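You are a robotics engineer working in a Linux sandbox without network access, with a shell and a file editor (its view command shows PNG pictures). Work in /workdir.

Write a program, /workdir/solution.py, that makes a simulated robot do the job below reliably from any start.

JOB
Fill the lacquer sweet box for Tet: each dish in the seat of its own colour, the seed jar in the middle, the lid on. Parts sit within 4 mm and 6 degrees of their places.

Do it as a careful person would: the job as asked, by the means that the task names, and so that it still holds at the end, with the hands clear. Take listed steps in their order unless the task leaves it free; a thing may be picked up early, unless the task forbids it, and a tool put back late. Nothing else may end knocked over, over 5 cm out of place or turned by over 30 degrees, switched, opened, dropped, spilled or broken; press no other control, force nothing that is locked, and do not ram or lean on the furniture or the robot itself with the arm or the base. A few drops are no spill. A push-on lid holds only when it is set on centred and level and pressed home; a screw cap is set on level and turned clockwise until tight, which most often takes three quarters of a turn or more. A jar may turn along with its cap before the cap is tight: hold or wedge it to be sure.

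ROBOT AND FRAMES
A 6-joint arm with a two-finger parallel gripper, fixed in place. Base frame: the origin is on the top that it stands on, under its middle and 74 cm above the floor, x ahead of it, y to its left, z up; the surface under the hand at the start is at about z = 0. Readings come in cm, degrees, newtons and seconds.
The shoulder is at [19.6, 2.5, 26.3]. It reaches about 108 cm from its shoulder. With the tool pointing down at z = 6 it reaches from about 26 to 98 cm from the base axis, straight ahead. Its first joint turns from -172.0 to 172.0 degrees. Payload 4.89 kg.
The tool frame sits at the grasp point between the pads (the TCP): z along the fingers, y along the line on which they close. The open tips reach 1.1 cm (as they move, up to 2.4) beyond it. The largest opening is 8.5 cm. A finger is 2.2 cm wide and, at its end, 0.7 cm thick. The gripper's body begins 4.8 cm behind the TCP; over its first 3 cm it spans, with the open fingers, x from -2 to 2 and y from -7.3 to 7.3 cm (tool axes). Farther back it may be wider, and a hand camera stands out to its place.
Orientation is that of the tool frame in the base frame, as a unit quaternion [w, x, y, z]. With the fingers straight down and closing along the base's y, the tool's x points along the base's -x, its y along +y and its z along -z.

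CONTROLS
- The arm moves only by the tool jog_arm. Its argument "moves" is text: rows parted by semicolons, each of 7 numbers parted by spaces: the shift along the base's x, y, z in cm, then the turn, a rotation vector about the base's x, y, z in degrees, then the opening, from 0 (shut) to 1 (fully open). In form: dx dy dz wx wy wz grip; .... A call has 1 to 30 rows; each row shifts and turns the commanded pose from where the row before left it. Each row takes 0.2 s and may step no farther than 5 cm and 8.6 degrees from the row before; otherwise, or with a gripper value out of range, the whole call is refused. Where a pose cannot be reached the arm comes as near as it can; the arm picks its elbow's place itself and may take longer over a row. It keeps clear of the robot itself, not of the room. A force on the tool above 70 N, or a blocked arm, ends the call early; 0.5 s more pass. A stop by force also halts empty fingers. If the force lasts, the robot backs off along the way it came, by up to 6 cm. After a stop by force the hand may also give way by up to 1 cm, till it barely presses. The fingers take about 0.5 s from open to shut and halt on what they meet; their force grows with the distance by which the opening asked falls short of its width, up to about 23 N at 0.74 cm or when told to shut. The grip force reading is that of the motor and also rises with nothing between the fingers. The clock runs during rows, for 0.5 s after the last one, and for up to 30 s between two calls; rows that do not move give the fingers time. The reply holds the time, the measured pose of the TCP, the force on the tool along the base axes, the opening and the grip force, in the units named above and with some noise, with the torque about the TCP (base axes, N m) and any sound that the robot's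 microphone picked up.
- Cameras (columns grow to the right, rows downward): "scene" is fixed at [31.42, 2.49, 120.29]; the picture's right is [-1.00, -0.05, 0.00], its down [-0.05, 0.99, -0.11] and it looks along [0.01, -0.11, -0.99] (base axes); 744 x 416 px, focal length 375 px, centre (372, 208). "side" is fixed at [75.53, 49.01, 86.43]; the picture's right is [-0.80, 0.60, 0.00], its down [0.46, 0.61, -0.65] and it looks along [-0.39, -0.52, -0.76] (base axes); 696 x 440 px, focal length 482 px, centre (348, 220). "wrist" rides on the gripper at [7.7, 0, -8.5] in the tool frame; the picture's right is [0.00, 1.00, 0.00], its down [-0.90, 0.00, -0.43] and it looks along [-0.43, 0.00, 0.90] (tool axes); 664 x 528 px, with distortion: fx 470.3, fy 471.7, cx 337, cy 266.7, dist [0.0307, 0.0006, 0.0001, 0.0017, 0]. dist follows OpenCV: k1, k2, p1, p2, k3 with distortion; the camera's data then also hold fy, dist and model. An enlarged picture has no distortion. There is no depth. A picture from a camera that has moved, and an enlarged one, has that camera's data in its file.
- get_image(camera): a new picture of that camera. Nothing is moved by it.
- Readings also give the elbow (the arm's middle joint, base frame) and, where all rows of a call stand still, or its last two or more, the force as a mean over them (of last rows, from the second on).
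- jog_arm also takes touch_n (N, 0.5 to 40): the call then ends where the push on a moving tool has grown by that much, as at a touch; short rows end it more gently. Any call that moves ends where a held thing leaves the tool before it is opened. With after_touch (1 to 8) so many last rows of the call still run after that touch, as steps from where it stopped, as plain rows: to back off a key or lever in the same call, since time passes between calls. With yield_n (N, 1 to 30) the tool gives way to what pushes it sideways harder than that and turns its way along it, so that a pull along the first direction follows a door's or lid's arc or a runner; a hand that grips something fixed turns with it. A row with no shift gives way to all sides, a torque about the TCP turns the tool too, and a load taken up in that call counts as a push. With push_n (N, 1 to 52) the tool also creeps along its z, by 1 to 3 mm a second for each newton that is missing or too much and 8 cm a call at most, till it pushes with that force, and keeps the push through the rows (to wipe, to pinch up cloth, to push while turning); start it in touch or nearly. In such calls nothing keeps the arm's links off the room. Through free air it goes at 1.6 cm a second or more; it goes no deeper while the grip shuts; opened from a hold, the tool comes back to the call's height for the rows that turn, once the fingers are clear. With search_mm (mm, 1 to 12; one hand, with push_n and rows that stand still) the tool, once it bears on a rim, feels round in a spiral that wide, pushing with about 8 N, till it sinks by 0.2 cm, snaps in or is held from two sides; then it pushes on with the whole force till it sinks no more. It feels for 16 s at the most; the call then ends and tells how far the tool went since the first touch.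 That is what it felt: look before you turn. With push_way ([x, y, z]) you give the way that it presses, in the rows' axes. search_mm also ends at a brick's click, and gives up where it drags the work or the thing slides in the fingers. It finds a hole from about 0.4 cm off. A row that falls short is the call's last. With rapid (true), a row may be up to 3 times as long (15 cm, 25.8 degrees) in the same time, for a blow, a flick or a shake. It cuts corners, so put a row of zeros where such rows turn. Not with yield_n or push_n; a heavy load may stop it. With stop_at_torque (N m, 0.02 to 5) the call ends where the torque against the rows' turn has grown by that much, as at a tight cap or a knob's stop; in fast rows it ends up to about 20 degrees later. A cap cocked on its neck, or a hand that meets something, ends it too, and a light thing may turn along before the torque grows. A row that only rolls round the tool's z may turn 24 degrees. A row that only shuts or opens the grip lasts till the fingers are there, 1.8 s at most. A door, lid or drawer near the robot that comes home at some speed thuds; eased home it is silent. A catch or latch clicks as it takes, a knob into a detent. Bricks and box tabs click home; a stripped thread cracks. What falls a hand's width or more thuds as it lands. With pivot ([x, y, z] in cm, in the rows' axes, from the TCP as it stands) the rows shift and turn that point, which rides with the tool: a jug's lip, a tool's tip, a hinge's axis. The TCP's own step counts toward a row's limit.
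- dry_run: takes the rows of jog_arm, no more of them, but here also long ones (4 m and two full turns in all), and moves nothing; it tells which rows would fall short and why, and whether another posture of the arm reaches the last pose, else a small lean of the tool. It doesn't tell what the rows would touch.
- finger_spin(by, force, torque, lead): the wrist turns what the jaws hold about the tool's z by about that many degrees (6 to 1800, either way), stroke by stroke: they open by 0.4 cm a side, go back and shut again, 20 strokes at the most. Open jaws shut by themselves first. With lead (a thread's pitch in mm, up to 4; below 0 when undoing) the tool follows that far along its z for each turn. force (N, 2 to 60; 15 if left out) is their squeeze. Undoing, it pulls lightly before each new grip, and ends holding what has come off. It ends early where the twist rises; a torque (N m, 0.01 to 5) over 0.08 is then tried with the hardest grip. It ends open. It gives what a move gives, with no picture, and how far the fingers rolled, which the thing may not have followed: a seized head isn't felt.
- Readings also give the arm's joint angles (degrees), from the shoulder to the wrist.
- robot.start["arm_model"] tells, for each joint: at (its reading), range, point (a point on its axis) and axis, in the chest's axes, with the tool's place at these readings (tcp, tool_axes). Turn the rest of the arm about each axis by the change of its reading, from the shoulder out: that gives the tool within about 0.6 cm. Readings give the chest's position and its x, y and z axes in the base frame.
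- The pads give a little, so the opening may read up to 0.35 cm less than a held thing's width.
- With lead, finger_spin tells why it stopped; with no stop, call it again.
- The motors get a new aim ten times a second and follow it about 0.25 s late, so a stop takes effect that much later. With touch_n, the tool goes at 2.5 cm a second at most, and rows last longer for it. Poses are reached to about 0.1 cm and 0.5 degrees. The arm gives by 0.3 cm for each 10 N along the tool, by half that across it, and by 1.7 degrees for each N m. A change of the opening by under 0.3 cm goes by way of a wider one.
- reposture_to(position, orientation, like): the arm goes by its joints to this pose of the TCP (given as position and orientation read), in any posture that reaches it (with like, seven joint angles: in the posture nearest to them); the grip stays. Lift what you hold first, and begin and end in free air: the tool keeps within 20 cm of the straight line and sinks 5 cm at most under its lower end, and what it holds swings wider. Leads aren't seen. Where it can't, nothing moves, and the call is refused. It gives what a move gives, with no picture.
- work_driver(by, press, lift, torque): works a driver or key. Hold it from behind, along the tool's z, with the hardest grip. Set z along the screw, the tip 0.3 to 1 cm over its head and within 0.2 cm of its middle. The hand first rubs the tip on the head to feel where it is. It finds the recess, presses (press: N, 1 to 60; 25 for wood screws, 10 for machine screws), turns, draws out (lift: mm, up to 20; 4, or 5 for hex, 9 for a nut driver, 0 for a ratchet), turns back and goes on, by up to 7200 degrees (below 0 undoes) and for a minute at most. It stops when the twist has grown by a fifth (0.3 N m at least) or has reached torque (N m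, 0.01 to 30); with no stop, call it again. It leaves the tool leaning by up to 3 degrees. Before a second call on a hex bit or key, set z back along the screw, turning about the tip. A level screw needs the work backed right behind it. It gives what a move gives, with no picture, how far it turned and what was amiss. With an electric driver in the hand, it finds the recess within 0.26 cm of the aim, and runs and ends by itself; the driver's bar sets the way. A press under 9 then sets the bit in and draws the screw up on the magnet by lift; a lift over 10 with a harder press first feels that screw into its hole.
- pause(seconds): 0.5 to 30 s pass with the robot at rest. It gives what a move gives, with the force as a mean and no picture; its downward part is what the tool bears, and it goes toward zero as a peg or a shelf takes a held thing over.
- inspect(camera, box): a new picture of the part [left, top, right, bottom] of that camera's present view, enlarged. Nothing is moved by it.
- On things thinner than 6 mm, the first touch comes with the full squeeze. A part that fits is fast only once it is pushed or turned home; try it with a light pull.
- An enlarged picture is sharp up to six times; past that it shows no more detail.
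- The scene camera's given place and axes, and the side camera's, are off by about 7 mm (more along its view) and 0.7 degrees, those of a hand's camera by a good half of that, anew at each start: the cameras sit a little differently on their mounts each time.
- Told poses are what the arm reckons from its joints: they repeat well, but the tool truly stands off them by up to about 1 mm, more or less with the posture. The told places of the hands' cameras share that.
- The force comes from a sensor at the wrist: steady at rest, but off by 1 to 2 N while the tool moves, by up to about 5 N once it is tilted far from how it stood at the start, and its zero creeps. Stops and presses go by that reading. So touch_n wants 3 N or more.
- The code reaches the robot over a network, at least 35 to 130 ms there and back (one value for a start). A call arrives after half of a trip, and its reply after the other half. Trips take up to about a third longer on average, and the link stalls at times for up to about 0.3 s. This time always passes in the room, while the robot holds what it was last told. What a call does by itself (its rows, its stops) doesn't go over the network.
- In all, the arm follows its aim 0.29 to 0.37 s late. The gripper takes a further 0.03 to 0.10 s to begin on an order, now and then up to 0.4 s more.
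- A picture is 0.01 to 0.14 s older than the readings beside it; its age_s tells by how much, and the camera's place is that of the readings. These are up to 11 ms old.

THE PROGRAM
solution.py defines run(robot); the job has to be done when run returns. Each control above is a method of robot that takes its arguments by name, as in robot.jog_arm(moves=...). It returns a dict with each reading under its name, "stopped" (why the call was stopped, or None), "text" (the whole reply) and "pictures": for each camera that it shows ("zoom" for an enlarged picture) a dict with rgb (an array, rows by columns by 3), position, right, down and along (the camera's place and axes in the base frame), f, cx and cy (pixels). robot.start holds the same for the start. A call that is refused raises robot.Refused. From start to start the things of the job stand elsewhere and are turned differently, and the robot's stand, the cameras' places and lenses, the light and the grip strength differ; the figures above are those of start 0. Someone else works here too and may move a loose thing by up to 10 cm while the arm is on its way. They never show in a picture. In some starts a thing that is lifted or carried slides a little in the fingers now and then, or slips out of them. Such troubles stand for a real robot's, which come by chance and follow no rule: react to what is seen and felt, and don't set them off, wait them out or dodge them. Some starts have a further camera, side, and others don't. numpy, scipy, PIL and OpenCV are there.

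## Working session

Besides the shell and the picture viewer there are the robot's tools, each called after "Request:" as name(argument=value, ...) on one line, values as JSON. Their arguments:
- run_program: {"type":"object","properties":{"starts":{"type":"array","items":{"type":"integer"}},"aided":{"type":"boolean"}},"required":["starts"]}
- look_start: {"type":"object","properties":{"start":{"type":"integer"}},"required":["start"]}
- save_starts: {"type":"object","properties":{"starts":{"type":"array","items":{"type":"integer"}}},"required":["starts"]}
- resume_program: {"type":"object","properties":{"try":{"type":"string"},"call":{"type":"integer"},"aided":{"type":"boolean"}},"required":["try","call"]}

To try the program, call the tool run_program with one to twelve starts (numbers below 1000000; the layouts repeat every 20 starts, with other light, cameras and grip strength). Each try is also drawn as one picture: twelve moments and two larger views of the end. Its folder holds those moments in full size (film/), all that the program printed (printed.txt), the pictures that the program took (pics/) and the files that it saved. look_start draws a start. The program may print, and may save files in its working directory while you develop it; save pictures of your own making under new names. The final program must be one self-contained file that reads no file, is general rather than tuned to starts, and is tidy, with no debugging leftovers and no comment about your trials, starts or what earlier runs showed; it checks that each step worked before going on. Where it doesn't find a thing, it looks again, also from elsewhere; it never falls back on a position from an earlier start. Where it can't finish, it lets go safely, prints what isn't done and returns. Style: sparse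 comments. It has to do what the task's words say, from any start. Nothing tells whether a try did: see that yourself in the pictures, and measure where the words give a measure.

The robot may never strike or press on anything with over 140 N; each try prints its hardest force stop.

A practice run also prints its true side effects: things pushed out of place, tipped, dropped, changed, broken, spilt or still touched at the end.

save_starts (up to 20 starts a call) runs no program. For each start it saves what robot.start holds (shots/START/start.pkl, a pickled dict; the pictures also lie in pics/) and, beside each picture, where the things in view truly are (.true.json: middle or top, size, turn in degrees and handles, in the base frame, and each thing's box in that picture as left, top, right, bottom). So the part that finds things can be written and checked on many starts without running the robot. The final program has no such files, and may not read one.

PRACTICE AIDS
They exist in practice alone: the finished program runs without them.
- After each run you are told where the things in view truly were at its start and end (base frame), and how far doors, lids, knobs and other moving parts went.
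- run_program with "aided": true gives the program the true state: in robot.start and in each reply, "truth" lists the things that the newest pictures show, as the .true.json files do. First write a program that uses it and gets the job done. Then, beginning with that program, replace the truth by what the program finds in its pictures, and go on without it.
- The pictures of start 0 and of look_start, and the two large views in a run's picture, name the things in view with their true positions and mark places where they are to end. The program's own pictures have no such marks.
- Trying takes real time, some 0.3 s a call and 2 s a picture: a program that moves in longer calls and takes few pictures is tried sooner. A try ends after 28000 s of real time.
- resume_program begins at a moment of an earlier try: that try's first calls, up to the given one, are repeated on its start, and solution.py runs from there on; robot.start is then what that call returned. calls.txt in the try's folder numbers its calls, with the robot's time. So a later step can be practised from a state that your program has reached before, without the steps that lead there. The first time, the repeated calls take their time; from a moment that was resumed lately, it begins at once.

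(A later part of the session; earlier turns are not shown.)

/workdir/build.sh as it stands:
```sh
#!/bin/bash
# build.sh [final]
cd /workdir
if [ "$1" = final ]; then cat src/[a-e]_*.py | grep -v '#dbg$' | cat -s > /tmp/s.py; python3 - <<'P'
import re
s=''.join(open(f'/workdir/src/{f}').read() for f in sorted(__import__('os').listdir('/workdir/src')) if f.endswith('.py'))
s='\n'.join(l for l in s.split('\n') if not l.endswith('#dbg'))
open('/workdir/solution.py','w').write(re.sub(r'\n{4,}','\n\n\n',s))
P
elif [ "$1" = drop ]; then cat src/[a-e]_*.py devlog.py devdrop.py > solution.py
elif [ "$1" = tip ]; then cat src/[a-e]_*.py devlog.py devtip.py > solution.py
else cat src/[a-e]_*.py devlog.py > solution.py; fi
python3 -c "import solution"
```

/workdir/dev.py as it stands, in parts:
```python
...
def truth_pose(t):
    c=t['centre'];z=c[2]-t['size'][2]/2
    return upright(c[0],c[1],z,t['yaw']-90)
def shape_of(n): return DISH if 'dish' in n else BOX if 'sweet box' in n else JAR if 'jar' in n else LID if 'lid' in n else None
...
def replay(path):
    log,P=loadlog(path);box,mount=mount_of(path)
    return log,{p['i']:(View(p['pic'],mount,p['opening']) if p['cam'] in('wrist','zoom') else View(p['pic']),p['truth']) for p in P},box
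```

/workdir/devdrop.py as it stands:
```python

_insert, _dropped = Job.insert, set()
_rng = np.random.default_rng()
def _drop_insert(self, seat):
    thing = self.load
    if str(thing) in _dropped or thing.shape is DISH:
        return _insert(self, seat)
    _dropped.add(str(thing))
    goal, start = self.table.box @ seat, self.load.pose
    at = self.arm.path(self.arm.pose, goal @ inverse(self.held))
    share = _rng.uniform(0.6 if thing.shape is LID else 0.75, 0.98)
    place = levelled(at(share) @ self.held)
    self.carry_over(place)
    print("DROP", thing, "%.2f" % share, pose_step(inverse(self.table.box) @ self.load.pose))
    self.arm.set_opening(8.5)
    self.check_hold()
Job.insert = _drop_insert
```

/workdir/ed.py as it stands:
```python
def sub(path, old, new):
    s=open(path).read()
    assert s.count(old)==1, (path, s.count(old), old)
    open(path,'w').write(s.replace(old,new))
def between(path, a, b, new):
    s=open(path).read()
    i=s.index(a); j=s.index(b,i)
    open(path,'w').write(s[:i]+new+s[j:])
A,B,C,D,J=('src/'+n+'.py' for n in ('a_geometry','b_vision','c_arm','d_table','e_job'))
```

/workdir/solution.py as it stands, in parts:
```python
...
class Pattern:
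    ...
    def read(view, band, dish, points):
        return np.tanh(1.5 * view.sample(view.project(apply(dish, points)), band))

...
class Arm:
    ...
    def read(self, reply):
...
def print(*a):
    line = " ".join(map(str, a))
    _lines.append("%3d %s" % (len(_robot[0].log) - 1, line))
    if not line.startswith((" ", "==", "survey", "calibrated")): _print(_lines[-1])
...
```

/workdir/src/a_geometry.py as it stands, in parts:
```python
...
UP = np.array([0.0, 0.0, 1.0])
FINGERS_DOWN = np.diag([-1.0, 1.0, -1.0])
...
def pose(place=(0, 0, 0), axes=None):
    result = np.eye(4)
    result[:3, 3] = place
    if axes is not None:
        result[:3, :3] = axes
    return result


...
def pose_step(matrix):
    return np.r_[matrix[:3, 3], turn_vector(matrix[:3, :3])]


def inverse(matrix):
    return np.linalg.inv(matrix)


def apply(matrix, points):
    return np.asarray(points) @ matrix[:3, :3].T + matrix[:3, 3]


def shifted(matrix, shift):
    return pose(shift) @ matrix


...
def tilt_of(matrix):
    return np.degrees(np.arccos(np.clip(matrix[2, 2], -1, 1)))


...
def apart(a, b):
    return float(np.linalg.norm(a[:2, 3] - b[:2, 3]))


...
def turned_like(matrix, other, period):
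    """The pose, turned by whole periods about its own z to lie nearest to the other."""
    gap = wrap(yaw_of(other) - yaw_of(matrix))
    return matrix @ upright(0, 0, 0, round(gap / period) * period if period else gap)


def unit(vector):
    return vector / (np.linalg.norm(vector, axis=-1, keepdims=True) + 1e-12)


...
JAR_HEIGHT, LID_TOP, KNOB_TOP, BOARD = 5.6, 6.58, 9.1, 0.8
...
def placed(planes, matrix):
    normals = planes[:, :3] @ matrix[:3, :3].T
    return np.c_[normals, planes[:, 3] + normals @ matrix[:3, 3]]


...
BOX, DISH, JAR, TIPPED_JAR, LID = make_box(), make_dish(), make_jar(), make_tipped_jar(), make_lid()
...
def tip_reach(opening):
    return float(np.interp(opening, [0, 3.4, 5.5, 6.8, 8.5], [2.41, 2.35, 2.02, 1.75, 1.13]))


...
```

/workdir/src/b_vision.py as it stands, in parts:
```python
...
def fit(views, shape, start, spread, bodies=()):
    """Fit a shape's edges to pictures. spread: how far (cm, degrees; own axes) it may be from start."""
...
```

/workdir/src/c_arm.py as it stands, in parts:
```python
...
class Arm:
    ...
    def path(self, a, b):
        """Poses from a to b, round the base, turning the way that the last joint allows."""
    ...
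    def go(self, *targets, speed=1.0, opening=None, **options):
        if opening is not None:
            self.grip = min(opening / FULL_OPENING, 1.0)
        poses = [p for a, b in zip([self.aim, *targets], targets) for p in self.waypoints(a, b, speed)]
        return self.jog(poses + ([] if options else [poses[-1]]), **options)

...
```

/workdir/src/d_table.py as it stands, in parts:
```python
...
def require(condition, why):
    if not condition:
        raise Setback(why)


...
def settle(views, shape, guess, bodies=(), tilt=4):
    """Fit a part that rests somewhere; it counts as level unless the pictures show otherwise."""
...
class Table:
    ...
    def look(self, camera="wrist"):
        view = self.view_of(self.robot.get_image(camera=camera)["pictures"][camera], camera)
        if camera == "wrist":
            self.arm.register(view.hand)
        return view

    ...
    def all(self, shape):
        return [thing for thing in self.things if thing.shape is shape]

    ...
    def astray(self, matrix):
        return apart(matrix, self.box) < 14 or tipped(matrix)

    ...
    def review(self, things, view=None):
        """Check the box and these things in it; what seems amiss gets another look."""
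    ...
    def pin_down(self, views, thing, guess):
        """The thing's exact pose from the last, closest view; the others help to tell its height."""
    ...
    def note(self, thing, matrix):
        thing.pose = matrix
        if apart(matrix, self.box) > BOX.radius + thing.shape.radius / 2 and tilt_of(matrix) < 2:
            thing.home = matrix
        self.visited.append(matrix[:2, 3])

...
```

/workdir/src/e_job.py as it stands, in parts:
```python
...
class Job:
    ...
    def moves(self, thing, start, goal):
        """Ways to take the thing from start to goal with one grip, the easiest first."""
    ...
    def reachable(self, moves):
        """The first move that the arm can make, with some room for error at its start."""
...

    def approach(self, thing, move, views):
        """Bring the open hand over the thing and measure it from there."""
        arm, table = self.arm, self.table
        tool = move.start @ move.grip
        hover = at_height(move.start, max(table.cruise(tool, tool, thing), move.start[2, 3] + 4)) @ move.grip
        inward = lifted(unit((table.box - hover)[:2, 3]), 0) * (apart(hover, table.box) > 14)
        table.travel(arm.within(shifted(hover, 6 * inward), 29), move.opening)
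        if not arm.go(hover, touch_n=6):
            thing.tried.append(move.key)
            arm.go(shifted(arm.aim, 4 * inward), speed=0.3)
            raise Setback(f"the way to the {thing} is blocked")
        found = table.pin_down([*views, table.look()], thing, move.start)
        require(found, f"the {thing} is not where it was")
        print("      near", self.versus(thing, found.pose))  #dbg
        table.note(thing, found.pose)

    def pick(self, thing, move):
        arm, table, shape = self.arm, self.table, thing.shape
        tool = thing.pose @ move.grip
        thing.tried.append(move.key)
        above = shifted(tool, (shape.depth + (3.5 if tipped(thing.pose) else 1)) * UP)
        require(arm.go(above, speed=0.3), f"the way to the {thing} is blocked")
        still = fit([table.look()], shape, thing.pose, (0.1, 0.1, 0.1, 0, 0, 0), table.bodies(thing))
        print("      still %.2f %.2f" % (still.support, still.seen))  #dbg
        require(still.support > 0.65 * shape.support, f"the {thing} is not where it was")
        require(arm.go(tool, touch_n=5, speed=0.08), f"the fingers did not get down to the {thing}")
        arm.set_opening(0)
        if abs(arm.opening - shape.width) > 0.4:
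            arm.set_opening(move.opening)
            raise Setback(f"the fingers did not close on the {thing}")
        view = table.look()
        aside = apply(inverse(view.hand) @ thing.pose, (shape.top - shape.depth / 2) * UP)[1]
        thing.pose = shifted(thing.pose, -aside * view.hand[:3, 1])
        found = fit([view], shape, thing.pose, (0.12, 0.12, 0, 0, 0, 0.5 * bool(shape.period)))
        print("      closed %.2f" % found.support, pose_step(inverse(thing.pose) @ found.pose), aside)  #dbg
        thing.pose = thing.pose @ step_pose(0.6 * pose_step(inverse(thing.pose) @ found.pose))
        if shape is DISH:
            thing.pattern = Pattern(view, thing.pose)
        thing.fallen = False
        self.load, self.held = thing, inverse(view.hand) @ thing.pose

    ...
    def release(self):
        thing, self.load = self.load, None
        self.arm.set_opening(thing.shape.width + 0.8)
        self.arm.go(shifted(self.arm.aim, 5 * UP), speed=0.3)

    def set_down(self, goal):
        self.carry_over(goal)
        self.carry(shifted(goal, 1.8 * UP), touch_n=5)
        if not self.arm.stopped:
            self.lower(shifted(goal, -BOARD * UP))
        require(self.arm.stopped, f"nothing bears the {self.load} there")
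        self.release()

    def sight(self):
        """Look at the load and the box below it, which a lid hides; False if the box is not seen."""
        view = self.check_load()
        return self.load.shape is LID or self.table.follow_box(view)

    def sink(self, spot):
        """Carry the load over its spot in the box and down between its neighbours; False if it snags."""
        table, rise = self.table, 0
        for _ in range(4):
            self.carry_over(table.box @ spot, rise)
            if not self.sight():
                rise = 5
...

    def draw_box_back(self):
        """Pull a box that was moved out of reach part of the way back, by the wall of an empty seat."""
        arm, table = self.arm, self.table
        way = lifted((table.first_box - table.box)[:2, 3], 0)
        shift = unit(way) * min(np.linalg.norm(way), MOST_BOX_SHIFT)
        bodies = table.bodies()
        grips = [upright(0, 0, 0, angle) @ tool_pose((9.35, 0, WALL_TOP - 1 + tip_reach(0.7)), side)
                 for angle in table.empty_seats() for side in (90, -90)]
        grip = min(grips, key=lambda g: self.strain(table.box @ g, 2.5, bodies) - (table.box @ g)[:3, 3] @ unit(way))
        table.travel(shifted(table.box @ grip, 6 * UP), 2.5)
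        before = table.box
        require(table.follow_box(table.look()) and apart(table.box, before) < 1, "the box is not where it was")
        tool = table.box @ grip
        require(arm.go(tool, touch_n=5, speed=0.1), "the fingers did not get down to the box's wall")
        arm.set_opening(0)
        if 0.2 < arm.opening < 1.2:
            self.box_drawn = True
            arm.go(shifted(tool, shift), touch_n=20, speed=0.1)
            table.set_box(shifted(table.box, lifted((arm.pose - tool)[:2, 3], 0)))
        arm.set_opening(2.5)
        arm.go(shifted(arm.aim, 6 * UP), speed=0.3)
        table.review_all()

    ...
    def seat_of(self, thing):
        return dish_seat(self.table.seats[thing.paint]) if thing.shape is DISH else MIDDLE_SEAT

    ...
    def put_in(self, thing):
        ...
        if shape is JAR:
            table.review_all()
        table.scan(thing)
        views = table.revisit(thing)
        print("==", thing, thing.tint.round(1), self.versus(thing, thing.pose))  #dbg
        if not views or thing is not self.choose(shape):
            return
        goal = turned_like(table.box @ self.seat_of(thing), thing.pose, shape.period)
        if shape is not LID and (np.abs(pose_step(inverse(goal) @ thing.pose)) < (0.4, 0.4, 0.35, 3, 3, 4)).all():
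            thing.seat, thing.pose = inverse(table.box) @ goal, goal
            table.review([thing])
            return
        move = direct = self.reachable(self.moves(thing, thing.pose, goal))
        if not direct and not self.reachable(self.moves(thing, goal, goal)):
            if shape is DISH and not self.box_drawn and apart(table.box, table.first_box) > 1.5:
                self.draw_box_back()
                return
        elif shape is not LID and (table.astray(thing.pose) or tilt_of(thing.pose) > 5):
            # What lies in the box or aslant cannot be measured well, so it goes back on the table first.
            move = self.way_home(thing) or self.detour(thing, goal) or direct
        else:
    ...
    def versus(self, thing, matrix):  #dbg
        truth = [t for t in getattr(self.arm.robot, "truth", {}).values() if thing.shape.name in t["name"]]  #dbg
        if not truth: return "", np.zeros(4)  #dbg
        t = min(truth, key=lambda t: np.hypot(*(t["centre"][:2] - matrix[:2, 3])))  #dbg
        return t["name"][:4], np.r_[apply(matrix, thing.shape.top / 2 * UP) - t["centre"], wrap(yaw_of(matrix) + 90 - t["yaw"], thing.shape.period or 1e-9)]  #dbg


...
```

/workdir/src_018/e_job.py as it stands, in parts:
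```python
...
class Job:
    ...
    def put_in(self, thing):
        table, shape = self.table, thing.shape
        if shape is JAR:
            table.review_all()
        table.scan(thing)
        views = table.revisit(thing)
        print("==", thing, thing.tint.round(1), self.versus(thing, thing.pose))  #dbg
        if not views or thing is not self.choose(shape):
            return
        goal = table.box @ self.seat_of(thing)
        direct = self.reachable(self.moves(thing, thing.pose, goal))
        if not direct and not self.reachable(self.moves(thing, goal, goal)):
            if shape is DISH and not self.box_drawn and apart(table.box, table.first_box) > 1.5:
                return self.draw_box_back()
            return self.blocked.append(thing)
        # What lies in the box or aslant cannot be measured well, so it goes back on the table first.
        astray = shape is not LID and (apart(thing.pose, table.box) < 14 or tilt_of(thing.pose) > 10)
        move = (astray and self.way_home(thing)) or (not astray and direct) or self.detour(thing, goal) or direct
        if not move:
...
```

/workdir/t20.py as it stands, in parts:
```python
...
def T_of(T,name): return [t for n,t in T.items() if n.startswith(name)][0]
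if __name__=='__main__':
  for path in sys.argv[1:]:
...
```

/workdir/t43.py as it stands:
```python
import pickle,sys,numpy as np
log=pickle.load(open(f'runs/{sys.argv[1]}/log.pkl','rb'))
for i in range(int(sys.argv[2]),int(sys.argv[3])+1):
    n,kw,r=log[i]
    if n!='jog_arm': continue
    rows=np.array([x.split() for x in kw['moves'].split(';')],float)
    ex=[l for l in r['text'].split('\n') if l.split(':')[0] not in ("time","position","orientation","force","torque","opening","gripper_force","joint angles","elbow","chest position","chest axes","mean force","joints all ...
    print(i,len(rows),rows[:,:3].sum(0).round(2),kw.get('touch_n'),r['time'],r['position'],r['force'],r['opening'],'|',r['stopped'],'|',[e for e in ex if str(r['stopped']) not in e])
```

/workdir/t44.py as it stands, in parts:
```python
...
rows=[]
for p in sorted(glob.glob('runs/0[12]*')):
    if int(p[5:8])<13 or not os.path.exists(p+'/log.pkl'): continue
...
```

Request:
run_program(starts=[5,15], aided=true)

```text
start 5: the program ran to its end; ended at 164 s after 76 calls; force stops 0; side effects: none; picture: runs/023_start5/film.png
truly, at the start (base frame, cm): lacquer sweet box middle [44.8, 1.9, 1.6], turned -165.0 degrees; blue sweet dish middle [44.0, -35.4, 2.3], turned -55.0 degrees; red sweet dish middle [55.9, -23.1, 1.8], turned 100.0 degrees; white sweet dish middle [17.9, -26.2, 2.6], turned 136.0 degrees; green sweet dish middle [29.0, -45.1, 2.6], turned -167.0 degrees; pink sweet dish middle [28.9, -32.4, 2.6], turned 105.0 degrees; yellow sweet dish middle [35.8, -21.5, 2.6], turned 132.0 degrees; seed jar middle [51.2, 23.3, 2.8], turned 117.0 degrees; lacquer lid middle [32.2, 37.0, 5.4], turned 90.0 degrees; bamboo board middle [28.4, -32.5, 0.6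], turned 105.0 degrees
truly, at the end (base frame, cm): lacquer sweet box middle [44.8, 1.9, 1.6], turned -165.0 degrees; blue sweet dish middle [44.0, -35.4, 2.3], turned -55.0 degrees; red sweet dish middle [55.9, -23.1, 1.8], turned 100.0 degrees; white sweet dish middle [17.9, -26.2, 2.6], turned 136.0 degrees; green sweet dish middle [29.0, -45.1, 2.6], turned -167.0 degrees; pink sweet dish middle [28.9, -32.4, 2.6], turned 105.0 degrees; yellow sweet dish middle [35.8, -21.5, 2.6], turned 132.0 degrees; seed jar middle [53.6, 18.4, 2.7], turned 95.0 degrees; lacquer lid middle [32.2, 37.0, 5.4], turned 90.0 degrees; bamboo board middle [31.0, 33.5, 0.6], turned 90.0 degrees; bamboo board middle [28.4, -32.5, 0.6], turned 105.0 degrees
 73 the jar slipped from the fingers
 76 Not in place: red dish, yellow dish, green dish, blue dish, pink dish, white dish, jar, lid
real 212 s cpu 26 s

start 15: the program ran to its end; ended at 541 s after 246 calls; force stops 0; side effects: none; picture: runs/023_start15/film.png
truly, at the start (base frame, cm): lacquer sweet box middle [32.2, -14.2, 1.6], turned 93.0 degrees; blue sweet dish middle [20.0, -38.9, 2.6], turned -43.0 degrees; red sweet dish middle [32.3, -52.6, 2.6], turned -178.0 degrees; white sweet dish middle [44.6, -34.6, 2.2], turned -41.0 degrees; green sweet dish middle [48.5, -46.0, 1.8], turned -92.0 degrees; pink sweet dish middle [19.2, -50.4, 2.6], turned 23.0 degrees; yellow sweet dish middle [30.1, -35.7, 2.6], turned -92.0 degrees; seed jar middle [52.5, -21.2, 2.8], turned -29.0 degrees; lacquer lid middle [33.7, 23.3, 5.4], turned 121.0 degrees; bamboo board middle [29.1, -46.1, 0.6], turned 88.0 degrees
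truly, at the end (base frame, cm): lacquer sweet box middle [32.2, -14.2, 1.6], turned 93.0 degrees; blue sweet dish middle [20.0, -38.9, 2.6], turned -43.0 degrees; red sweet dish middle [32.3, -52.6, 2.6], turned -178.0 degrees; white sweet dish middle [44.6, -34.6, 2.2], turned -41.0 degrees; green sweet dish middle [48.5, -46.0, 1.8], turned -92.0 degrees; pink sweet dish middle [19.2, -50.4, 2.6], turned 23.0 degrees; yellow sweet dish middle [30.1, -35.7, 2.6], turned -92.0 degrees; seed jar middle [32.1, -14.1, 4.4], turned 177.0 degrees; lacquer lid middle [33.7, 23.3, 5.4], turned 121.0 degrees; bamboo board middle [29.1, -46.1, 0.6], turned 88.0 degrees; bamboo board middle [28.9, 19.2, 0.6], turned 85.0 degrees
 82 TIPPED [ 50.78 -19.64   2.66] cap towards -102
166 RESULT ['white dish', 'lid']
187 TIPPED [ 54.48 -22.01   2.66] cap towards 106
245 RESULT ['white dish', 'lid']
246 Not in place: red dish, yellow dish, green dish, blue dish, pink dish, white dish, lid
real 687 s cpu 79 s
```

```bash
cd /workdir && cp -r src src_023 && ./build.sh final && awk 'length>120{print FILENAME": "FNR": "length}' solution.py; wc -l solution.py; python3 - <<'E'
import ast,re,collections
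s=open('solution.py').read(); t=ast.parse(s)
names=[n.name for n in ast.walk(t) if isinstance(n,(ast.FunctionDef,ast.ClassDef))]
names+=[x.id for n in t.body if isinstance(n,ast.Assign) for tg in n.targets for x in ast.walk(tg) if isinstance(x,ast.Name)]
attrs={n.attr for n in ast.walk(t) if isinstance(n,ast.Attribute) and isinstance(n.ctx,ast.Store)}
print('unused',[n for n in set(names)|attrs if len(re.findall(r'\b'+n+r'\b',s))<2])
for f in ast.walk(t):
    if isinstance(f,ast.FunctionDef):
        st={n.id for n in ast.walk(f) if isinstance(n,ast.Name) and isinstance(n.ctx,ast.Store)}|{a.arg for a in f.args.args}
        ld={n.id for n in ast.walk(f) if isinstance(n,ast.Name) and isinstance(n.ctx,ast.Load)}
        if st-ld-{'_','self'}: print(f.name,st-ld-{'_','self'})
E
grep -n "#" solution.py | grep -v -- "-----"; ./build.sh
```

```text
solution.py: 1348: 121
1649 solution.py
unused ['__str__']
419:        # A highlight on a rounded rim has the true contour just outside it.
450:    support: float = 0.0    # share of the visible edge pieces that lie on an edge in the picture
451:    seen: float = 0.0       # share of the pieces that are in view
613:# Mean and spread of log(red / green) and log(blue / green).
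835:    home: np.ndarray = None     # where it last stood level on the table
836:    seat: np.ndarray = None     # its pose in the box, once it sits there
969:    # the box
1077:    # the parts
1262:    grip: np.ndarray    # the tool's pose in the part's frame
1293:        self.load = self.held = None    # the thing in the hand, and its pose in the tool's frame
1296:    # planning
1366:    # handling
1538:    # the order of work
1572:            # What lies in the box or aslant cannot be measured well, so it goes back on the table first.
```

Request:
run_program(starts=[101,102,112,100,106,114])

```text
start 101: the program ran to its end; ended at 552 s after 303 calls; force stops 0; side effects: none; picture: runs/024_start101/film.png
truly, at the start (base frame, cm): lacquer sweet box middle [33.0, -8.0, 1.6], turned 90.0 degrees; blue sweet dish middle [51.5, -49.1, 1.8], turned 168.0 degrees; red sweet dish middle [52.2, -38.6, 1.8], turned 178.0 degrees; white sweet dish middle [55.0, -23.3, 1.8], turned 110.0 degrees; green sweet dish middle [21.2, -53.4, 2.6], turned -129.0 degrees; pink sweet dish middle [18.0, -39.8, 2.6], turned -163.0 degrees; yellow sweet dish middle [28.2, -33.0, 2.6], turned -92.0 degrees; seed jar middle [48.1, -1.0, 2.8], turned 8.0 degrees; lacquer lid middle [31.3, 27.0, 5.4], turned 83.0 degrees
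truly, at the end (base frame, cm): lacquer sweet box middle [33.0, -8.0, 1.6], turned 90.0 degrees; blue sweet dish middle [26.7, -8.0, 3.4], turned -91.0 degrees; red sweet dish middle [39.2, -8.0, 3.4], turned 90.0 degrees; white sweet dish middle [36.2, -13.4, 3.4], turned 30.0 degrees; green sweet dish middle [30.0, -2.6, 3.4], turned -150.0 degrees; pink sweet dish middle [29.8, -13.4, 3.4], turned -30.0 degrees; yellow sweet dish middle [36.1, -2.5, 3.4], turned 150.0 degrees; seed jar middle [33.0, -8.0, 4.4], turned 69.0 degrees; lacquer lid middle [33.0, -7.9, 6.2], turned -150.0 degrees; bamboo board middle [29.7, 23.6, 0.6], turned 83.0 degrees; bamboo board middle [27.4, -43.5, 0.6], turned 88.0 degrees
truly, parts that move: racket key slides from 0 (shut) to 2 (open) mm: -0 at the start, -0 to -0 on the way, -0 at the end
 66 the blue dish slipped from the fingers
303 The box is filled and closed.
real 734 s cpu 34 s

start 102: the program ran to its end; ended at 598 s after 307 calls; force stops 0; side effects: none; picture: runs/024_start102/film.png
truly, at the start (base frame, cm): lacquer sweet box middle [35.4, -7.9, 1.6], turned 11.0 degrees; blue sweet dish middle [34.0, -50.9, 2.6], turned 94.0 degrees; red sweet dish middle [46.4, -35.9, 1.8], turned 82.0 degrees; white sweet dish middle [32.4, -29.9, 2.6], turned 94.0 degrees; green sweet dish middle [24.1, -53.0, 2.6], turned 152.0 degrees; pink sweet dish middle [24.7, -41.0, 2.6], turned 94.0 degrees; yellow sweet dish middle [18.5, -31.1, 2.6], turned 169.0 degrees; seed jar middle [47.7, 12.3, 2.8], turned -162.0 degrees; lacquer lid middle [27.2, 27.0, 5.4], turned 90.0 degrees; bamboo board middle [26.0, 23.5, 0.6], turned 90.0 degrees
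truly, at the end (base frame, cm): lacquer sweet box middle [35.4, -7.9, 1.6], turned 11.0 degrees; blue sweet dish middle [34.2, -1.8, 3.4], turned -169.0 degrees; red sweet dish middle [36.5, -14.0, 3.4], turned 11.0 degrees; white sweet dish middle [30.7, -11.9, 3.4], turned -49.0 degrees; green sweet dish middle [40.0, -3.8, 3.4], turned 131.0 degrees; pink sweet dish middle [29.5, -5.8, 3.4], turned -109.0 degrees; yellow sweet dish middle [41.3, -10.1, 3.4], turned 71.0 degrees; seed jar middle [35.3, -7.9, 4.4], turned 48.0 degrees; lacquer lid middle [35.4, -7.8, 6.2], turned -109.0 degrees; bamboo board middle [26.0, 23.5, 0.6], turned 90.0 degrees; bamboo board middle [24.2, -41.0, 0.6], turned 94.0 degrees
307 The box is filled and closed.
real 796 s cpu 34 s

start 112: the program ran to its end; ended at 575 s after 295 calls; force stops 0; side effects: none; picture: runs/024_start112/film.png
truly, at the start (base frame, cm): lacquer sweet box middle [33.0, -8.0, 1.6], turned 90.0 degrees; blue sweet dish middle [57.4, -49.3, 1.8], turned -179.0 degrees; red sweet dish middle [40.0, -39.5, 2.6], turned -90.0 degrees; white sweet dish middle [38.3, -30.2, 2.6], turned -2.0 degrees; green sweet dish middle [52.0, -26.1, 1.8], turned -134.0 degrees; pink sweet dish middle [26.3, -42.1, 2.6], turned -102.0 degrees; yellow sweet dish middle [25.1, -29.3, 2.6], turned -174.0 degrees; seed jar middle [54.8, 0.7, 2.8], turned -44.0 degrees; lacquer lid middle [29.7, 26.4, 5.4], turned 91.0 degrees; bamboo board middle [31.0, -39.5, 0.6], turned 90.0 degrees; racket charging dock middle [7.0, -64.0, 30.1], turned 180.0 degrees
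truly, at the end (base frame, cm): lacquer sweet box middle [33.0, -8.0, 1.6], turned 90.0 degrees; blue sweet dish middle [26.8, -8.1, 3.4], turned -90.0 degrees; red sweet dish middle [39.3, -8.1, 3.4], turned 90.0 degrees; white sweet dish middle [36.0, -13.5, 3.4], turned 30.0 degrees; green sweet dish middle [29.8, -2.6, 3.4], turned -150.0 degrees; pink sweet dish middle [29.9, -13.4, 3.4], turned -30.0 degrees; yellow sweet dish middle [36.0, -2.4, 3.4], turned 150.0 degrees; seed jar middle [33.0, -7.8, 4.4], turned 136.0 degrees; lacquer lid middle [33.0, -7.9, 6.2], turned -150.0 degrees; bamboo board middle [31.0, -39.5, 0.6], turned 90.0 degrees; bamboo board middle [28.6, 22.9, 0.6], turned 91.0 degrees
truly, parts that move: racket key slides from 0 (shut) to 2 (open) mm: -0 at the start, -0 to -0 on the way, -0 at the end
295 The box is filled and closed.
real 758 s cpu 33 s

start 100: the program ran to its end; ended at 545 s after 285 calls; force stops 0; side effects: none; picture: runs/024_start100/film.png
truly, at the start (base frame, cm): lacquer sweet box middle [33.0, -8.0, 1.6], turned 90.0 degrees; blue sweet dish middle [56.5, -59.2, 1.8], turned -116.0 degrees; red sweet dish middle [48.7, -44.9, 1.8], turned -127.0 degrees; white sweet dish middle [52.7, -23.8, 1.8], turned -98.0 degrees; green sweet dish middle [19.8, -32.0, 2.6], turned -14.0 degrees; pink sweet dish middle [17.5, -50.0, 2.6], turned -2.0 degrees; yellow sweet dish middle [32.0, -30.8, 2.6], turned 108.0 degrees; seed jar middle [51.8, 11.6, 2.8], turned 96.0 degrees; lacquer lid middle [31.6, 26.6, 5.4], turned 89.0 degrees
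truly, at the end (base frame, cm): lacquer sweet box middle [33.0, -8.0, 1.6], turned 90.0 degrees; blue sweet dish middle [26.7, -8.0, 3.4], turned -90.0 degrees; red sweet dish middle [39.3, -8.0, 3.4], turned 90.0 degrees; white sweet dish middle [36.1, -13.5, 3.4], turned 30.0 degrees; green sweet dish middle [29.6, -2.8, 3.9], turned -149.0 degrees; pink sweet dish middle [30.0, -13.4, 3.4], turned -30.0 degrees; yellow sweet dish middle [36.0, -2.5, 3.4], turned 150.0 degrees; seed jar middle [32.9, -8.0, 4.4], turned -84.0 degrees; lacquer lid middle [32.9, -8.0, 6.2], turned -150.0 degrees; bamboo board middle [27.5, -40.8, 0.6], turned 85.0 degrees; bamboo board middle [30.4, 23.1, 0.6], turned 89.0 degrees
truly, parts that move: racket key slides from 0 (shut) to 2 (open) mm: -0 at the start, -0 to -0 on the way, -0 at the end
285 The box is filled and closed.
real 689 s cpu 33 s

start 106: the program ran to its end; ended at 524 s after 284 calls; force stops 0; side effects: none; picture: runs/024_start106/film.png
truly, at the start (base frame, cm): lacquer sweet box middle [32.2, -19.8, 1.6], turned 95.0 degrees; blue sweet dish middle [34.0, -63.8, 2.6], turned 4.0 degrees; red sweet dish middle [37.1, -51.7, 2.6], turned -82.0 degrees; white sweet dish middle [17.9, -47.5, 2.6], turned 95.0 degrees; green sweet dish middle [19.2, -61.1, 2.6], turned 166.0 degrees; pink sweet dish middle [28.7, -53.0, 2.6], turned 98.0 degrees; yellow sweet dish middle [51.1, -48.4, 1.8], turned -36.0 degrees; seed jar middle [52.9, -4.0, 2.8], turned 128.0 degrees; lacquer lid middle [34.1, 19.7, 5.4], turned 104.0 degrees
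truly, at the end (base frame, cm): lacquer sweet box middle [32.2, -19.8, 1.6], turned 95.0 degrees; blue sweet dish middle [25.9, -20.3, 3.4], turned -85.0 degrees; red sweet dish middle [38.4, -19.3, 3.4], turned 95.0 degrees; white sweet dish middle [35.8, -25.0, 3.4], turned 35.0 degrees; green sweet dish middle [28.6, -14.7, 3.4], turned -145.0 degrees; pink sweet dish middle [29.6, -25.5, 3.4], turned -25.0 degrees; yellow sweet dish middle [34.9, -14.2, 3.4], turned 156.0 degrees; seed jar middle [32.1, -19.8, 4.4], turned 98.0 degrees; lacquer lid middle [32.1, -19.8, 6.2], turned -145.0 degrees; bamboo board middle [28.2, -53.0, 0.6], turned 98.0 degrees; bamboo board middle [28.1, 16.4, 0.6], turned 88.0 degrees
truly, parts that move: racket key slides from 0 (shut) to 2 (open) mm: -0 at the start, -0 to -0 on the way, -0 at the end
215 the jar is not where it was
284 The box is filled and closed.
real 656 s cpu 33 s

start 114: the program ran to its end; ended at 498 s after 273 calls; force stops 0; side effects: none; picture: runs/024_start114/film.png
truly, at the start (base frame, cm): lacquer sweet box middle [32.6, -47.1, 1.6], turned 90.0 degrees; blue sweet dish middle [40.0, -94.3, 2.6], turned 106.0 degrees; red sweet dish middle [30.8, -82.6, 2.6], turned -180.0 degrees; white sweet dish middle [57.1, -57.7, 1.8], turned -159.0 degrees; green sweet dish middle [29.6, -91.8, 2.6], turned -92.0 degrees; pink sweet dish middle [19.8, -86.8, 2.6], turned 100.0 degrees; yellow sweet dish middle [22.5, -74.4, 2.6], turned 172.0 degrees; seed jar middle [49.0, -40.1, 2.8], turned 144.0 degrees; lacquer lid middle [35.1, -12.3, 5.4], turned -84.0 degrees; bamboo board middle [28.6, -16.4, 0.6], turned 91.0 degrees
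truly, at the end (base frame, cm): lacquer sweet box middle [32.6, -47.1, 1.6], turned 90.0 degrees; blue sweet dish middle [26.5, -47.0, 3.4], turned -90.0 degrees; red sweet dish middle [38.9, -47.0, 3.4], turned 90.0 degrees; white sweet dish middle [35.8, -52.5, 3.4], turned 29.0 degrees; green sweet dish middle [29.5, -41.7, 3.4], turned -150.0 degrees; pink sweet dish middle [29.4, -52.5, 3.4], turned -30.0 degrees; yellow sweet dish middle [35.7, -41.6, 3.4], turned 150.0 degrees; seed jar middle [32.6, -47.2, 4.4], turned 145.0 degrees; lacquer lid middle [32.6, -47.1, 6.2], turned 150.0 degrees; bamboo board middle [28.6, -16.4, 0.6], turned 91.0 degrees; bamboo board middle [29.4, -81.3, 0.6], turned 88.0 degrees
truly, parts that move: racket key slides from 0 (shut) to 2 (open) mm: -0 at the start, -0 to -0 on the way, -0 at the end
273 The box is filled and closed.
real 668 s cpu 32 s
```

```bash
cd /workdir && awk '/== green/{f=1} f' runs/024_start100/trace.txt | cut -c1-170 | head -32; grep -E "press|sits|down" runs/024_start100/trace.txt | tail -6; python3 t43.py 024_start100 106 122 | cut -c1-150
```

```text
 99 == green dish [-12.9 -11.9   0.  -14.5 -15.7 -12.7] ('', array([0., 0., 0., 0.]))
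100    move True (-90, 18) cost 36 6.6 clear 24.1
103       measure green dish 0.75 1.00 [-0.09 -0.3  -0.63  0.   -0.   -0.13]
103       levels [-0.04  0.76] ['0.56']
103       near ('', array([0., 0., 0., 0.]))
105       still 0.68 1.00
108       closed 0.52 [ 0.03 -0.01 -0.   -0.    0.    0.41] 0.01514258930086151
112       held 0.56 0.72 [ 0.01 -0.02 -0.05  0.44 -0.16  0.14] 5.33
112       box 0.29 0.24 [0.01 0.01 0.  ]
115       held 0.57 0.74 [ 0.   -0.01 -0.04  0.5  -0.3   0.06] 5.33
115       box 0.27 0.14 [-0.02 -0.04  0.17]
117       down [-0.06 -0.06  0.07 -0.22 -0.03  0.44] [-0.1  1.6 -1.9]
120       box 0.35 0.33 [-0.02  0.02 -0.03]
131       scan -124.07720106565428 1790
133 == pink dish [ -8.9 -15.4 -17.2 -15.5   0.  -15.1] ('', array([0., 0., 0., 0.]))
134    move True (90, 18) cost 28 6.6 clear 9.4
137       measure pink dish 0.95 1.00 [-0.34  0.1   0.07 -0.    0.    0.65]
137       levels [-0.77  0.03] ['0.62']
137       near ('', array([0., 0., 0., 0.]))
139       still 0.84 1.00
142       closed 0.90 [-0.01 -0.02 -0.   -0.   -0.    0.06] 0.0012415283400001344
145       held 0.78 0.94 [-0.01  0.01 -0.   -0.   -0.   -0.  ] 5.33
145       box 0.56 0.16 [ 0.   -0.05  0.27]
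148       held 0.82 0.65 [ 0.06 -0.02 -0.03  0.16 -0.    0.04] 5.33
148       box 0.53 0.11 [-0.01 -0.01 -0.21]
150       down [-0.03  0.08 -0.04 -0.22 -0.07 -0.03] [-0.6  1.1 -0.7]
153       box 0.50 0.23 [ 0.01  0.04 -0.02]
155 == yellow dish [-10.6   0.   -6.  -16.5 -16.  -12.1] ('', array([0., 0., 0., 0.]))
156    move True (-90, 0) cost 2 6.6 clear 25.8
159       measure yellow dish 0.93 1.00 [0.26 0.32 0.25 0.   0.   0.49]
159       levels [-0.79  0.01] ['0.63']
159       near ('', array([0., 0., 0., 0.]))
241       down [ 0.01  0.    0.03 -0.18  0.05 -0.17] [-0.7  1.   0.4]
244       sits jar 0.61 1.00 [-0.04  0.08 -0.02 -0.   -0.    0.  ]
261       sits jar 0.48 1.00 [ 0.    0.08  0.   -0.   -0.   -0.  ]
279       down [-0.03  0.01 -0.06  0.12  0.07 -0.13] [-0.2  1.2 -1.4]
280       press [-0.02  0.01 -0.06  0.12  0.07 -0.13] [-0.4  1.3 -3. ]
284       sits lid 0.92 0.86 [-0.    0.05 -0.04  0.   -0.   -0.05]
106 10 [-0.06 -0.01 -2.52] 5 192.0 [18.83, -31.98, 4.2] [-0.4, -0.3, 1.3] 6.65 | None | []
107 3 [0. 0. 0.] None 193.6 [18.9, -31.91, 4.21] [-0.5, -1.1, 0.1] 5.33 | None | []
109 8 [0.   0.   6.56] None 196.1 [18.86, -31.91, 10.7] [-0.7, -0.8, -1.7] 5.33 | None | []
110 22 [13.01 13.2   0.  ] None 201.2 [31.84, -18.7, 10.75] [0.1, -0.3, -1.4] 5.33 | None | []
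111 21 [-1.59 16.37  0.  ] None 206.2 [30.32, -2.35, 10.79] [-0.1, 1.1, -2.2] 5.33 | None | []
113 2 [-0.05 -0.03  0.02] None 207.8 [30.23, -2.35, 10.78] [-0.1, 1.8, -1.9] 5.33 | None | []
114 11 [ 0.   0.  -2.8] 4 210.8 [30.21, -2.38, 8.0] [-0.6, 1.8, -1.5] 5.33 | None | []
116 2 [0.07 0.01 0.01] None 212.5 [30.28, -2.32, 7.95] [-0.6, 1.8, -2.1] 5.33 | None | []
117 19 [ 0.    0.   -2.86] 4 216.2 [30.35, -2.4, 5.92] [-0.1, 1.6, -1.9] 5.33 | stopped in row 16: the force on the tool changed by as much as was ask
118 3 [0. 0. 0.] None 217.8 [30.36, -2.4, 5.9] [-0.1, 1.9, -0.7] 6.12 | None | []
119 8 [0. 0. 5.] None 220.1 [30.3, -2.36, 10.9] [-0.6, 1.5, -1.2] 6.12 | None | []
121 18 [13.14 -8.9   0.  ] None 224.8 [43.44, -11.23, 10.96] [-0.9, 1.4, -0.8] 8.53 | None | []
122 18 [-8.39 -4.7  31.12] None 229.2 [35.07, -15.93, 41.98] [-0.8, 3.3, -2.7] 8.53 | None | []
```

```bash
cd /workdir && cat > t55.py <<'E'
from dev import *
import os,multiprocessing as mp
def work(p):
    out=[]
    try: log,V,box=replay(p)
    except Exception as e: return out
    rev=None
    for l in open(f'runs/{p}/trace.txt'):
        w=l.split()
        if len(w)>2 and w[1]=='==': rev=int(w[0]); who=w[2]
        if len(w)>2 and w[1]=='measure' and rev in V and int(w[0]) in V:
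            k=int(w[0]); T=V[k][1]
            if p=='024_start100':
                if who!='green': continue
                t=dict(name='green dish',centre=[19.8,-32,2.6],size=[0,0,3.6],yaw=-14,tilt=0)
            else:
                t=[t for n,t in T.items() if who in n]
                if not t: continue
                t=t[0]
            if t['tilt']>1: continue
            sh=shape_of(t['name']); m=truth_pose(t)
            while V[rev][0].given is None or log[rev][0]!='get_image': rev-=1
            a,b=V[rev][0],V[k][0]
            bodies=[placed(pl,truth_pose(o)) for n,o in T.items() if n!=t['name'] and shape_of(n) in (DISH,JAR,LID) for pl in shape_of(n).body]
            g=settle([a],sh,m@pose((.1,.1,-.3 if m[2,3]>.4 else .3)),bodies)
            f=settle([b],sh,g.pose,bodies)
            if f.support<sh.support or apart(f.pose,m)>1.5 or g.support<sh.support: continue
            ray,spread=apply(f.pose,sh.level*UP)-b.eye,(0.15,0.15,0,0,0,bool(sh.period))
            sup=[fit([a,b],sh,shifted(f.pose,ray*(box[2,3]+lv-f.pose[2,3])/ray[2]),spread,bodies).support for lv in (0,BOARD)]
            # triangulate the two middles
            pa,pb=apply(g.pose,sh.level*UP),apply(f.pose,sh.level*UP); ra,rb=unit(pa-a.eye),unit(pb-b.eye)
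            s=np.linalg.lstsq(np.c_[ra,-rb],b.eye-a.eye,rcond=None)[0]; z=(b.eye+s[1]*rb)[2]-sh.level
            right=int(m[2,3]>.4)
            out.append((p,k,who,f.pose[2,3]-m[2,3],g.pose[2,3]-m[2,3],z-m[2,3],sup[right],sup[1-right],np.degrees(np.arccos(ra@rb))))
    return out
if __name__=='__main__':
    ps=[os.path.basename(p) for p in sorted(glob.glob('runs/0[12]*')) if 13<=int(p[5:8])<=20 and int(p[5:8])!=16]+['024_start100']
    R=sum(mp.Pool(os.cpu_count()).map(work,ps),[])
    pickle.dump(R,open('/tmp/lv.pkl','wb'))
    A=np.array([r[3:] for r in R]); print(len(A),os.cpu_count())
    for i,n in enumerate(('hover z','revisit z','triang z','sup right','sup wrong','angle')): print(n,np.percentile(A[:,i],[0,2,10,50,90,98,100]))
    print('margin',np.percentile(A[:,3]-A[:,4],[0,2,10,50]))
    for r in R:
        if abs(r[3])>.35 or abs(r[5])>.3 or r[6]-r[7]<.05: print(r[:3],np.array(r[3:]))
E
time python3 t55.py
```

```text
281 2
hover z [-0.67 -0.46 -0.17 -0.07  0.07  0.19  0.52]
revisit z [-0.93 -0.49 -0.29 -0.12  0.01  0.3   0.53]
triang z [-0.8  -0.36 -0.18  0.06  0.18  0.27  0.75]
sup right [0.46 0.53 0.58 0.74 0.92 0.97 0.99]
sup wrong [0.13 0.15 0.22 0.47 0.66 0.75 0.83]
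angle [ 1.57  7.08 11.82 31.06 61.64 70.56 82.75]
margin [-0.19 -0.05  0.05  0.26]
('013_start0', 137, 'yellow') [-0.13 -0.29  0.23  0.65  0.63 23.85]
('013_start10', 90, 'green') [ 0.02 -0.08 -0.32  0.82  0.33 57.53]
('013_start10', 157, 'white') [-0.56 -0.1   0.28  0.97  0.63 19.05]
('013_start10', 234, 'lid') [-0.09 -0.1  -0.38  0.78  0.17 13.53]
('013_start14', 90, 'yellow') [-0.07 -0.15  0.12  0.59  0.66 58.42]
('013_start14', 128, 'pink') [-0.07 -0.1   0.18  0.66  0.61 30.95]
('013_start5', 74, 'green') [ 0.1  -0.18 -0.8   0.54  0.55 22.12]
('013_start5', 221, 'lid') [-0.14 -0.12 -0.35  0.61  0.15 12.12]
('013_start9', 107, 'green') [-0.16 -0.1   0.05  0.66  0.67  7.77]
('014_start11', 116, 'red') [-0.43 -0.07 -0.11  0.76  0.55 19.92]
('014_start14', 118, 'yellow') [-0.08 -0.17  0.1   0.71  0.67 58.5 ]
('014_start14', 140, 'pink') [-0.09 -0.12  0.18  0.65  0.62 31.44]
('014_start14', 184, 'white') [-0.62 -0.19  0.26  0.7   0.53 30.57]
('014_start6', 139, 'red') [-0.07 -0.17 -0.08  0.74  0.71 18.17]
('014_start6', 216, 'lid') [-0.12 -0.08  0.75  0.74  0.16  1.61]
('014_start7', 137, 'yellow') [-0.05 -0.33  0.08  0.7   0.7  68.77]
('014_start7', 236, 'lid') [-0.12 -0.13 -0.44  0.62  0.15 12.55]
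('014_start8', 44, 'yellow') [-0.02  0.01  0.15  0.71  0.72 19.69]
('015_start13', 47, 'blue') [-0.03 -0.04  0.01  0.63  0.68 10.08]
('015_start13', 70, 'green') [-0.54 -0.13 -0.21  0.64  0.42 37.23]
('015_start13', 115, 'yellow') [-0.17 -0.41  0.19  0.63  0.66 24.49]
('015_start13', 159, 'red') [-0.17 -0.2  -0.16  0.56  0.75 18.18]
('015_start13', 209, 'lid') [-0.18 -0.15 -0.52  0.46  0.18 11.82]
('015_start15', 69, 'blue') [-0.44 -0.93  0.19  0.8   0.65 45.97]
('015_start16', 161, 'white') [-0.08 -0.26  0.27  0.62  0.6  20.27]
('015_start16', 183, 'red') [-0.48 -0.28  0.02  0.75  0.68 20.25]
('015_start16', 238, 'lid') [-0.14 -0.14 -0.3   0.75  0.15  7.08]
('015_start17', 51, 'blue') [ 0.15 -0.52  0.1   0.62  0.6  49.05]
('015_start17', 215, 'lid') [-0.18 -0.2  -0.41  0.69  0.16  6.62]
('015_start18', 137, 'green') [ 0.   -0.04  0.31  0.61  0.39 48.17]
('015_start19', 77, 'blue') [ 0.12 -0.39  0.11  0.66  0.74 47.01]
('015_start19', 188, 'red') [-0.67 -0.32 -0.11  0.71  0.69 18.83]
('017_start17', 57, 'blue') [ 0.11 -0.51  0.15  0.55  0.63 47.15]
('017_start17', 142, 'yellow') [-0.08 -0.14 -0.02  0.82  0.83 21.75]
('017_start2', 73, 'pink') [ 0.19 -0.07  0.18  0.61  0.59 43.04]
('017_start2', 132, 'blue') [ 0.35  0.16  0.27  0.84  0.7  16.44]
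('017_start2', 179, 'green') [-0.01 -0.38  0.25  0.6   0.57 47.75]
('017_start3', 83, 'blue') [-0.08 -0.22 -0.34  0.66  0.4  22.3 ]
('017_start3', 160, 'red') [-0.11 -0.11 -0.07  0.69  0.74 30.49]
('017_start3', 183, 'white') [ 0.52 -0.03 -0.1   0.77  0.63 19.22]
('017_start6', 168, 'red') [-0.46 -0.2  -0.27  0.82  0.63 18.13]
('018_start38', 247, 'lid') [-0.17 -0.12 -0.31  0.62  0.16 15.83]
('019_start13', 56, 'blue') [-0.08 -0.03 -0.    0.56  0.6   9.44]
('019_start13', 121, 'green') [-0.55 -0.13 -0.21  0.68  0.41 37.37]
('019_start13', 166, 'yellow') [-0.15 -0.41  0.23  0.65  0.67 24.06]
('019_start13', 204, 'yellow') [-0.16 -0.38  0.18  0.6   0.66 25.31]
('019_start13', 248, 'red') [ 0.13 -0.22  0.13  0.67  0.75 17.97]
('020_start0', 102, 'green') [-0.42 -0.24 -0.02  0.7   0.53 39.48]
('020_start10', 266, 'lid') [-0.12 -0.11 -0.41  0.74  0.16 13.19]
('020_start9', 60, 'blue') [ 0.21  0.09  0.2   0.78  0.75 43.5 ]
('020_start9', 83, 'green') [-0.2  -0.15  0.25  0.6   0.61  7.07]
real	0m55.595s
user	1m38.215s
sys	0m5.615s
```

```bash
cd /workdir && python3 - <<'E'
from ed import *
sub(J,'''    def approach(self, thing, move, views):''','''    def feel_top(self, thing, grip):
        """Touch the thing from above with the fingertips; how much higher it stands than believed."""
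        arm, opening = self.arm, 4.5 if thing.shape is DISH else 3.0
        top = apply(thing.pose, thing.shape.top * UP)[2]

        def gap(tool):
            return apply(tool, [(x, 0, tip_reach(opening)) for x in (-1.1, 1.1)])[:, 2].min() - top
        touch = shifted(thing.pose @ grip, -gap(thing.pose @ grip) * UP)
        require(arm.go(shifted(touch, 1.6 * UP), speed=0.3, opening=opening), f"the way to the {thing} is blocked")
        arm.go(shifted(touch, -1.3 * UP), touch_n=3.5, speed=0.05)
        met, height = arm.stopped, gap(arm.pose)
        print("      felt", thing, "%.2f" % height, bool(met), "lean %.0f" % tilt_of(arm.pose @ pose(axes=FINGERS_DOWN)), self.versus(thing, thing.pose), arm.force)  #dbg
        arm.go(shifted(touch, 2 * UP), speed=0.3)
        require(met, f"the {thing} is not where it was")
        return height

    def approach(self, thing, move, views):''')
sub(J,'''        found = table.pin_down([*views, table.look()], thing, move.start)
''','''        view = table.look()
        found = table.pin_down([*views, view], thing, move.start)
''')
sub(J,'''        table.note(thing, found.pose)

''','''        table.note(thing, found.pose)
        if thing.shape is not LID and tilt_of(thing.pose) < 5:
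            height = self.feel_top(thing, move.grip)
            if abs(height) > 0.35:
                ray = apply(thing.pose, thing.shape.top * UP) - view.eye
                table.note(thing, shifted(thing.pose, ray * height / ray[2]))
                print("      corrected", self.versus(thing, thing.pose))  #dbg

''')
sub(J,'''require(arm.go(above, speed=0.3), f"the way''','''require(arm.go(above, speed=0.3, opening=move.opening), f"the way''')
between(J,'''        self.release()
        thing.seat, thing.pose = seat, table.box @ seat''','''    def draw_box_back''','''        self.release()
        self.confirm(thing, seat, inverse(self.held))

    def confirm(self, thing, seat, grip):
        """Count the thing as seated if it feels and looks so."""
        thing.pose, thing.fallen = self.table.box @ seat, True
        if thing.shape is not LID:
            require(abs(self.feel_top(thing, grip)) < 0.3, f"the {thing} is not down in its seat")
        thing.seat = seat
        self.arm.go(shifted(self.arm.aim, (6 if thing.shape is LID else 1.5) * UP))
        self.table.review([thing], self.table.look())

''')
between(J,'''        if shape is not LID and (np.abs(pose_step(inverse(goal)''','''        move = direct = self''','''        in_place = (np.abs(pose_step(inverse(goal) @ thing.pose)) < (0.4, 0.4, 0.35, 3, 3, 4)).all()
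        stay = in_place and shape is not LID and not thing.felt_high and self.reachable(self.moves(thing, goal, goal))
''')
E
grep -n "def put_in" -A22 src/e_job.py
```

```text
344:    def put_in(self, thing):
345-        table, shape = self.table, thing.shape
346-        if shape is JAR:
347-            table.review_all()
348-        table.scan(thing)
349-        views = table.revisit(thing)
350-        print("==", thing, thing.tint.round(1), self.versus(thing, thing.pose))  #dbg
351-        if not views or thing is not self.choose(shape):
352-            return
353-        goal = turned_like(table.box @ self.seat_of(thing), thing.pose, shape.period)
354-        in_place = (np.abs(pose_step(inverse(goal) @ thing.pose)) < (0.4, 0.4, 0.35, 3, 3, 4)).all()
355-        stay = in_place and shape is not LID and not thing.felt_high and self.reachable(self.moves(thing, goal, goal))
356-        move = direct = self.reachable(self.moves(thing, thing.pose, goal))
357-        if not direct and not self.reachable(self.moves(thing, goal, goal)):
358-            if shape is DISH and not self.box_drawn and apart(table.box, table.first_box) > 1.5:
359-                self.draw_box_back()
360-                return
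361-        elif shape is not LID and (table.astray(thing.pose) or tilt_of(thing.pose) > 5):
362-            # What lies in the box or aslant cannot be measured well, so it goes back on the table first.
363-            move = self.way_home(thing) or self.detour(thing, goal) or direct
364-        else:
365-            move = direct or self.detour(thing, goal)
366-        if not move:
```

```bash
cd /workdir && python3 - <<'E'
from ed import *
between(J,'''        goal = turned_like(table.box @ self.seat_of(thing)''','''        move = direct = self''','''        goal = table.box @ self.seat_of(thing)
''')
between(J,'''        self.confirm(thing, seat, inverse(self.held))''','''    def draw_box_back''','''        thing.pose = table.box @ seat
        if thing.shape is not LID:
            require(abs(self.feel_top(thing, inverse(self.held))) < 0.3, f"the {thing} is not down in its seat")
        self.arm.go(shifted(self.arm.aim, (6 if thing.shape is LID else 1.5) * UP))
        thing.seat = seat
        table.review([thing], table.look())

''')
sub(J,"(table.astray(thing.pose) or tilt_of(thing.pose) > 5)","(table.astray(thing.pose) or tilt_of(thing.pose) >= 5)")
E
./build.sh; sed -n '/def insert/,/def draw_box/p' src/e_job.py | tail -18
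```

```text
                self.carry(at_height(goal, POISE), speed=0.3)
                if self.lower(goal):
                    break
                self.carry(at_height(self.load.pose, POISE), speed=0.2)
        else:
            raise Setback(f"the {thing} does not go into its place")
        if thing.shape is LID:
            self.carry(shifted(self.load.pose, -0.5 * UP), touch_n=8, speed=0.02)
            print("      press", pose_step(inverse(goal) @ self.load.pose), self.arm.force)  #dbg
        self.release()
        thing.pose = table.box @ seat
        if thing.shape is not LID:
            require(abs(self.feel_top(thing, inverse(self.held))) < 0.3, f"the {thing} is not down in its seat")
        self.arm.go(shifted(self.arm.aim, (6 if thing.shape is LID else 1.5) * UP))
        thing.seat = seat
        table.review([thing], table.look())

    def draw_box_back(self):
```

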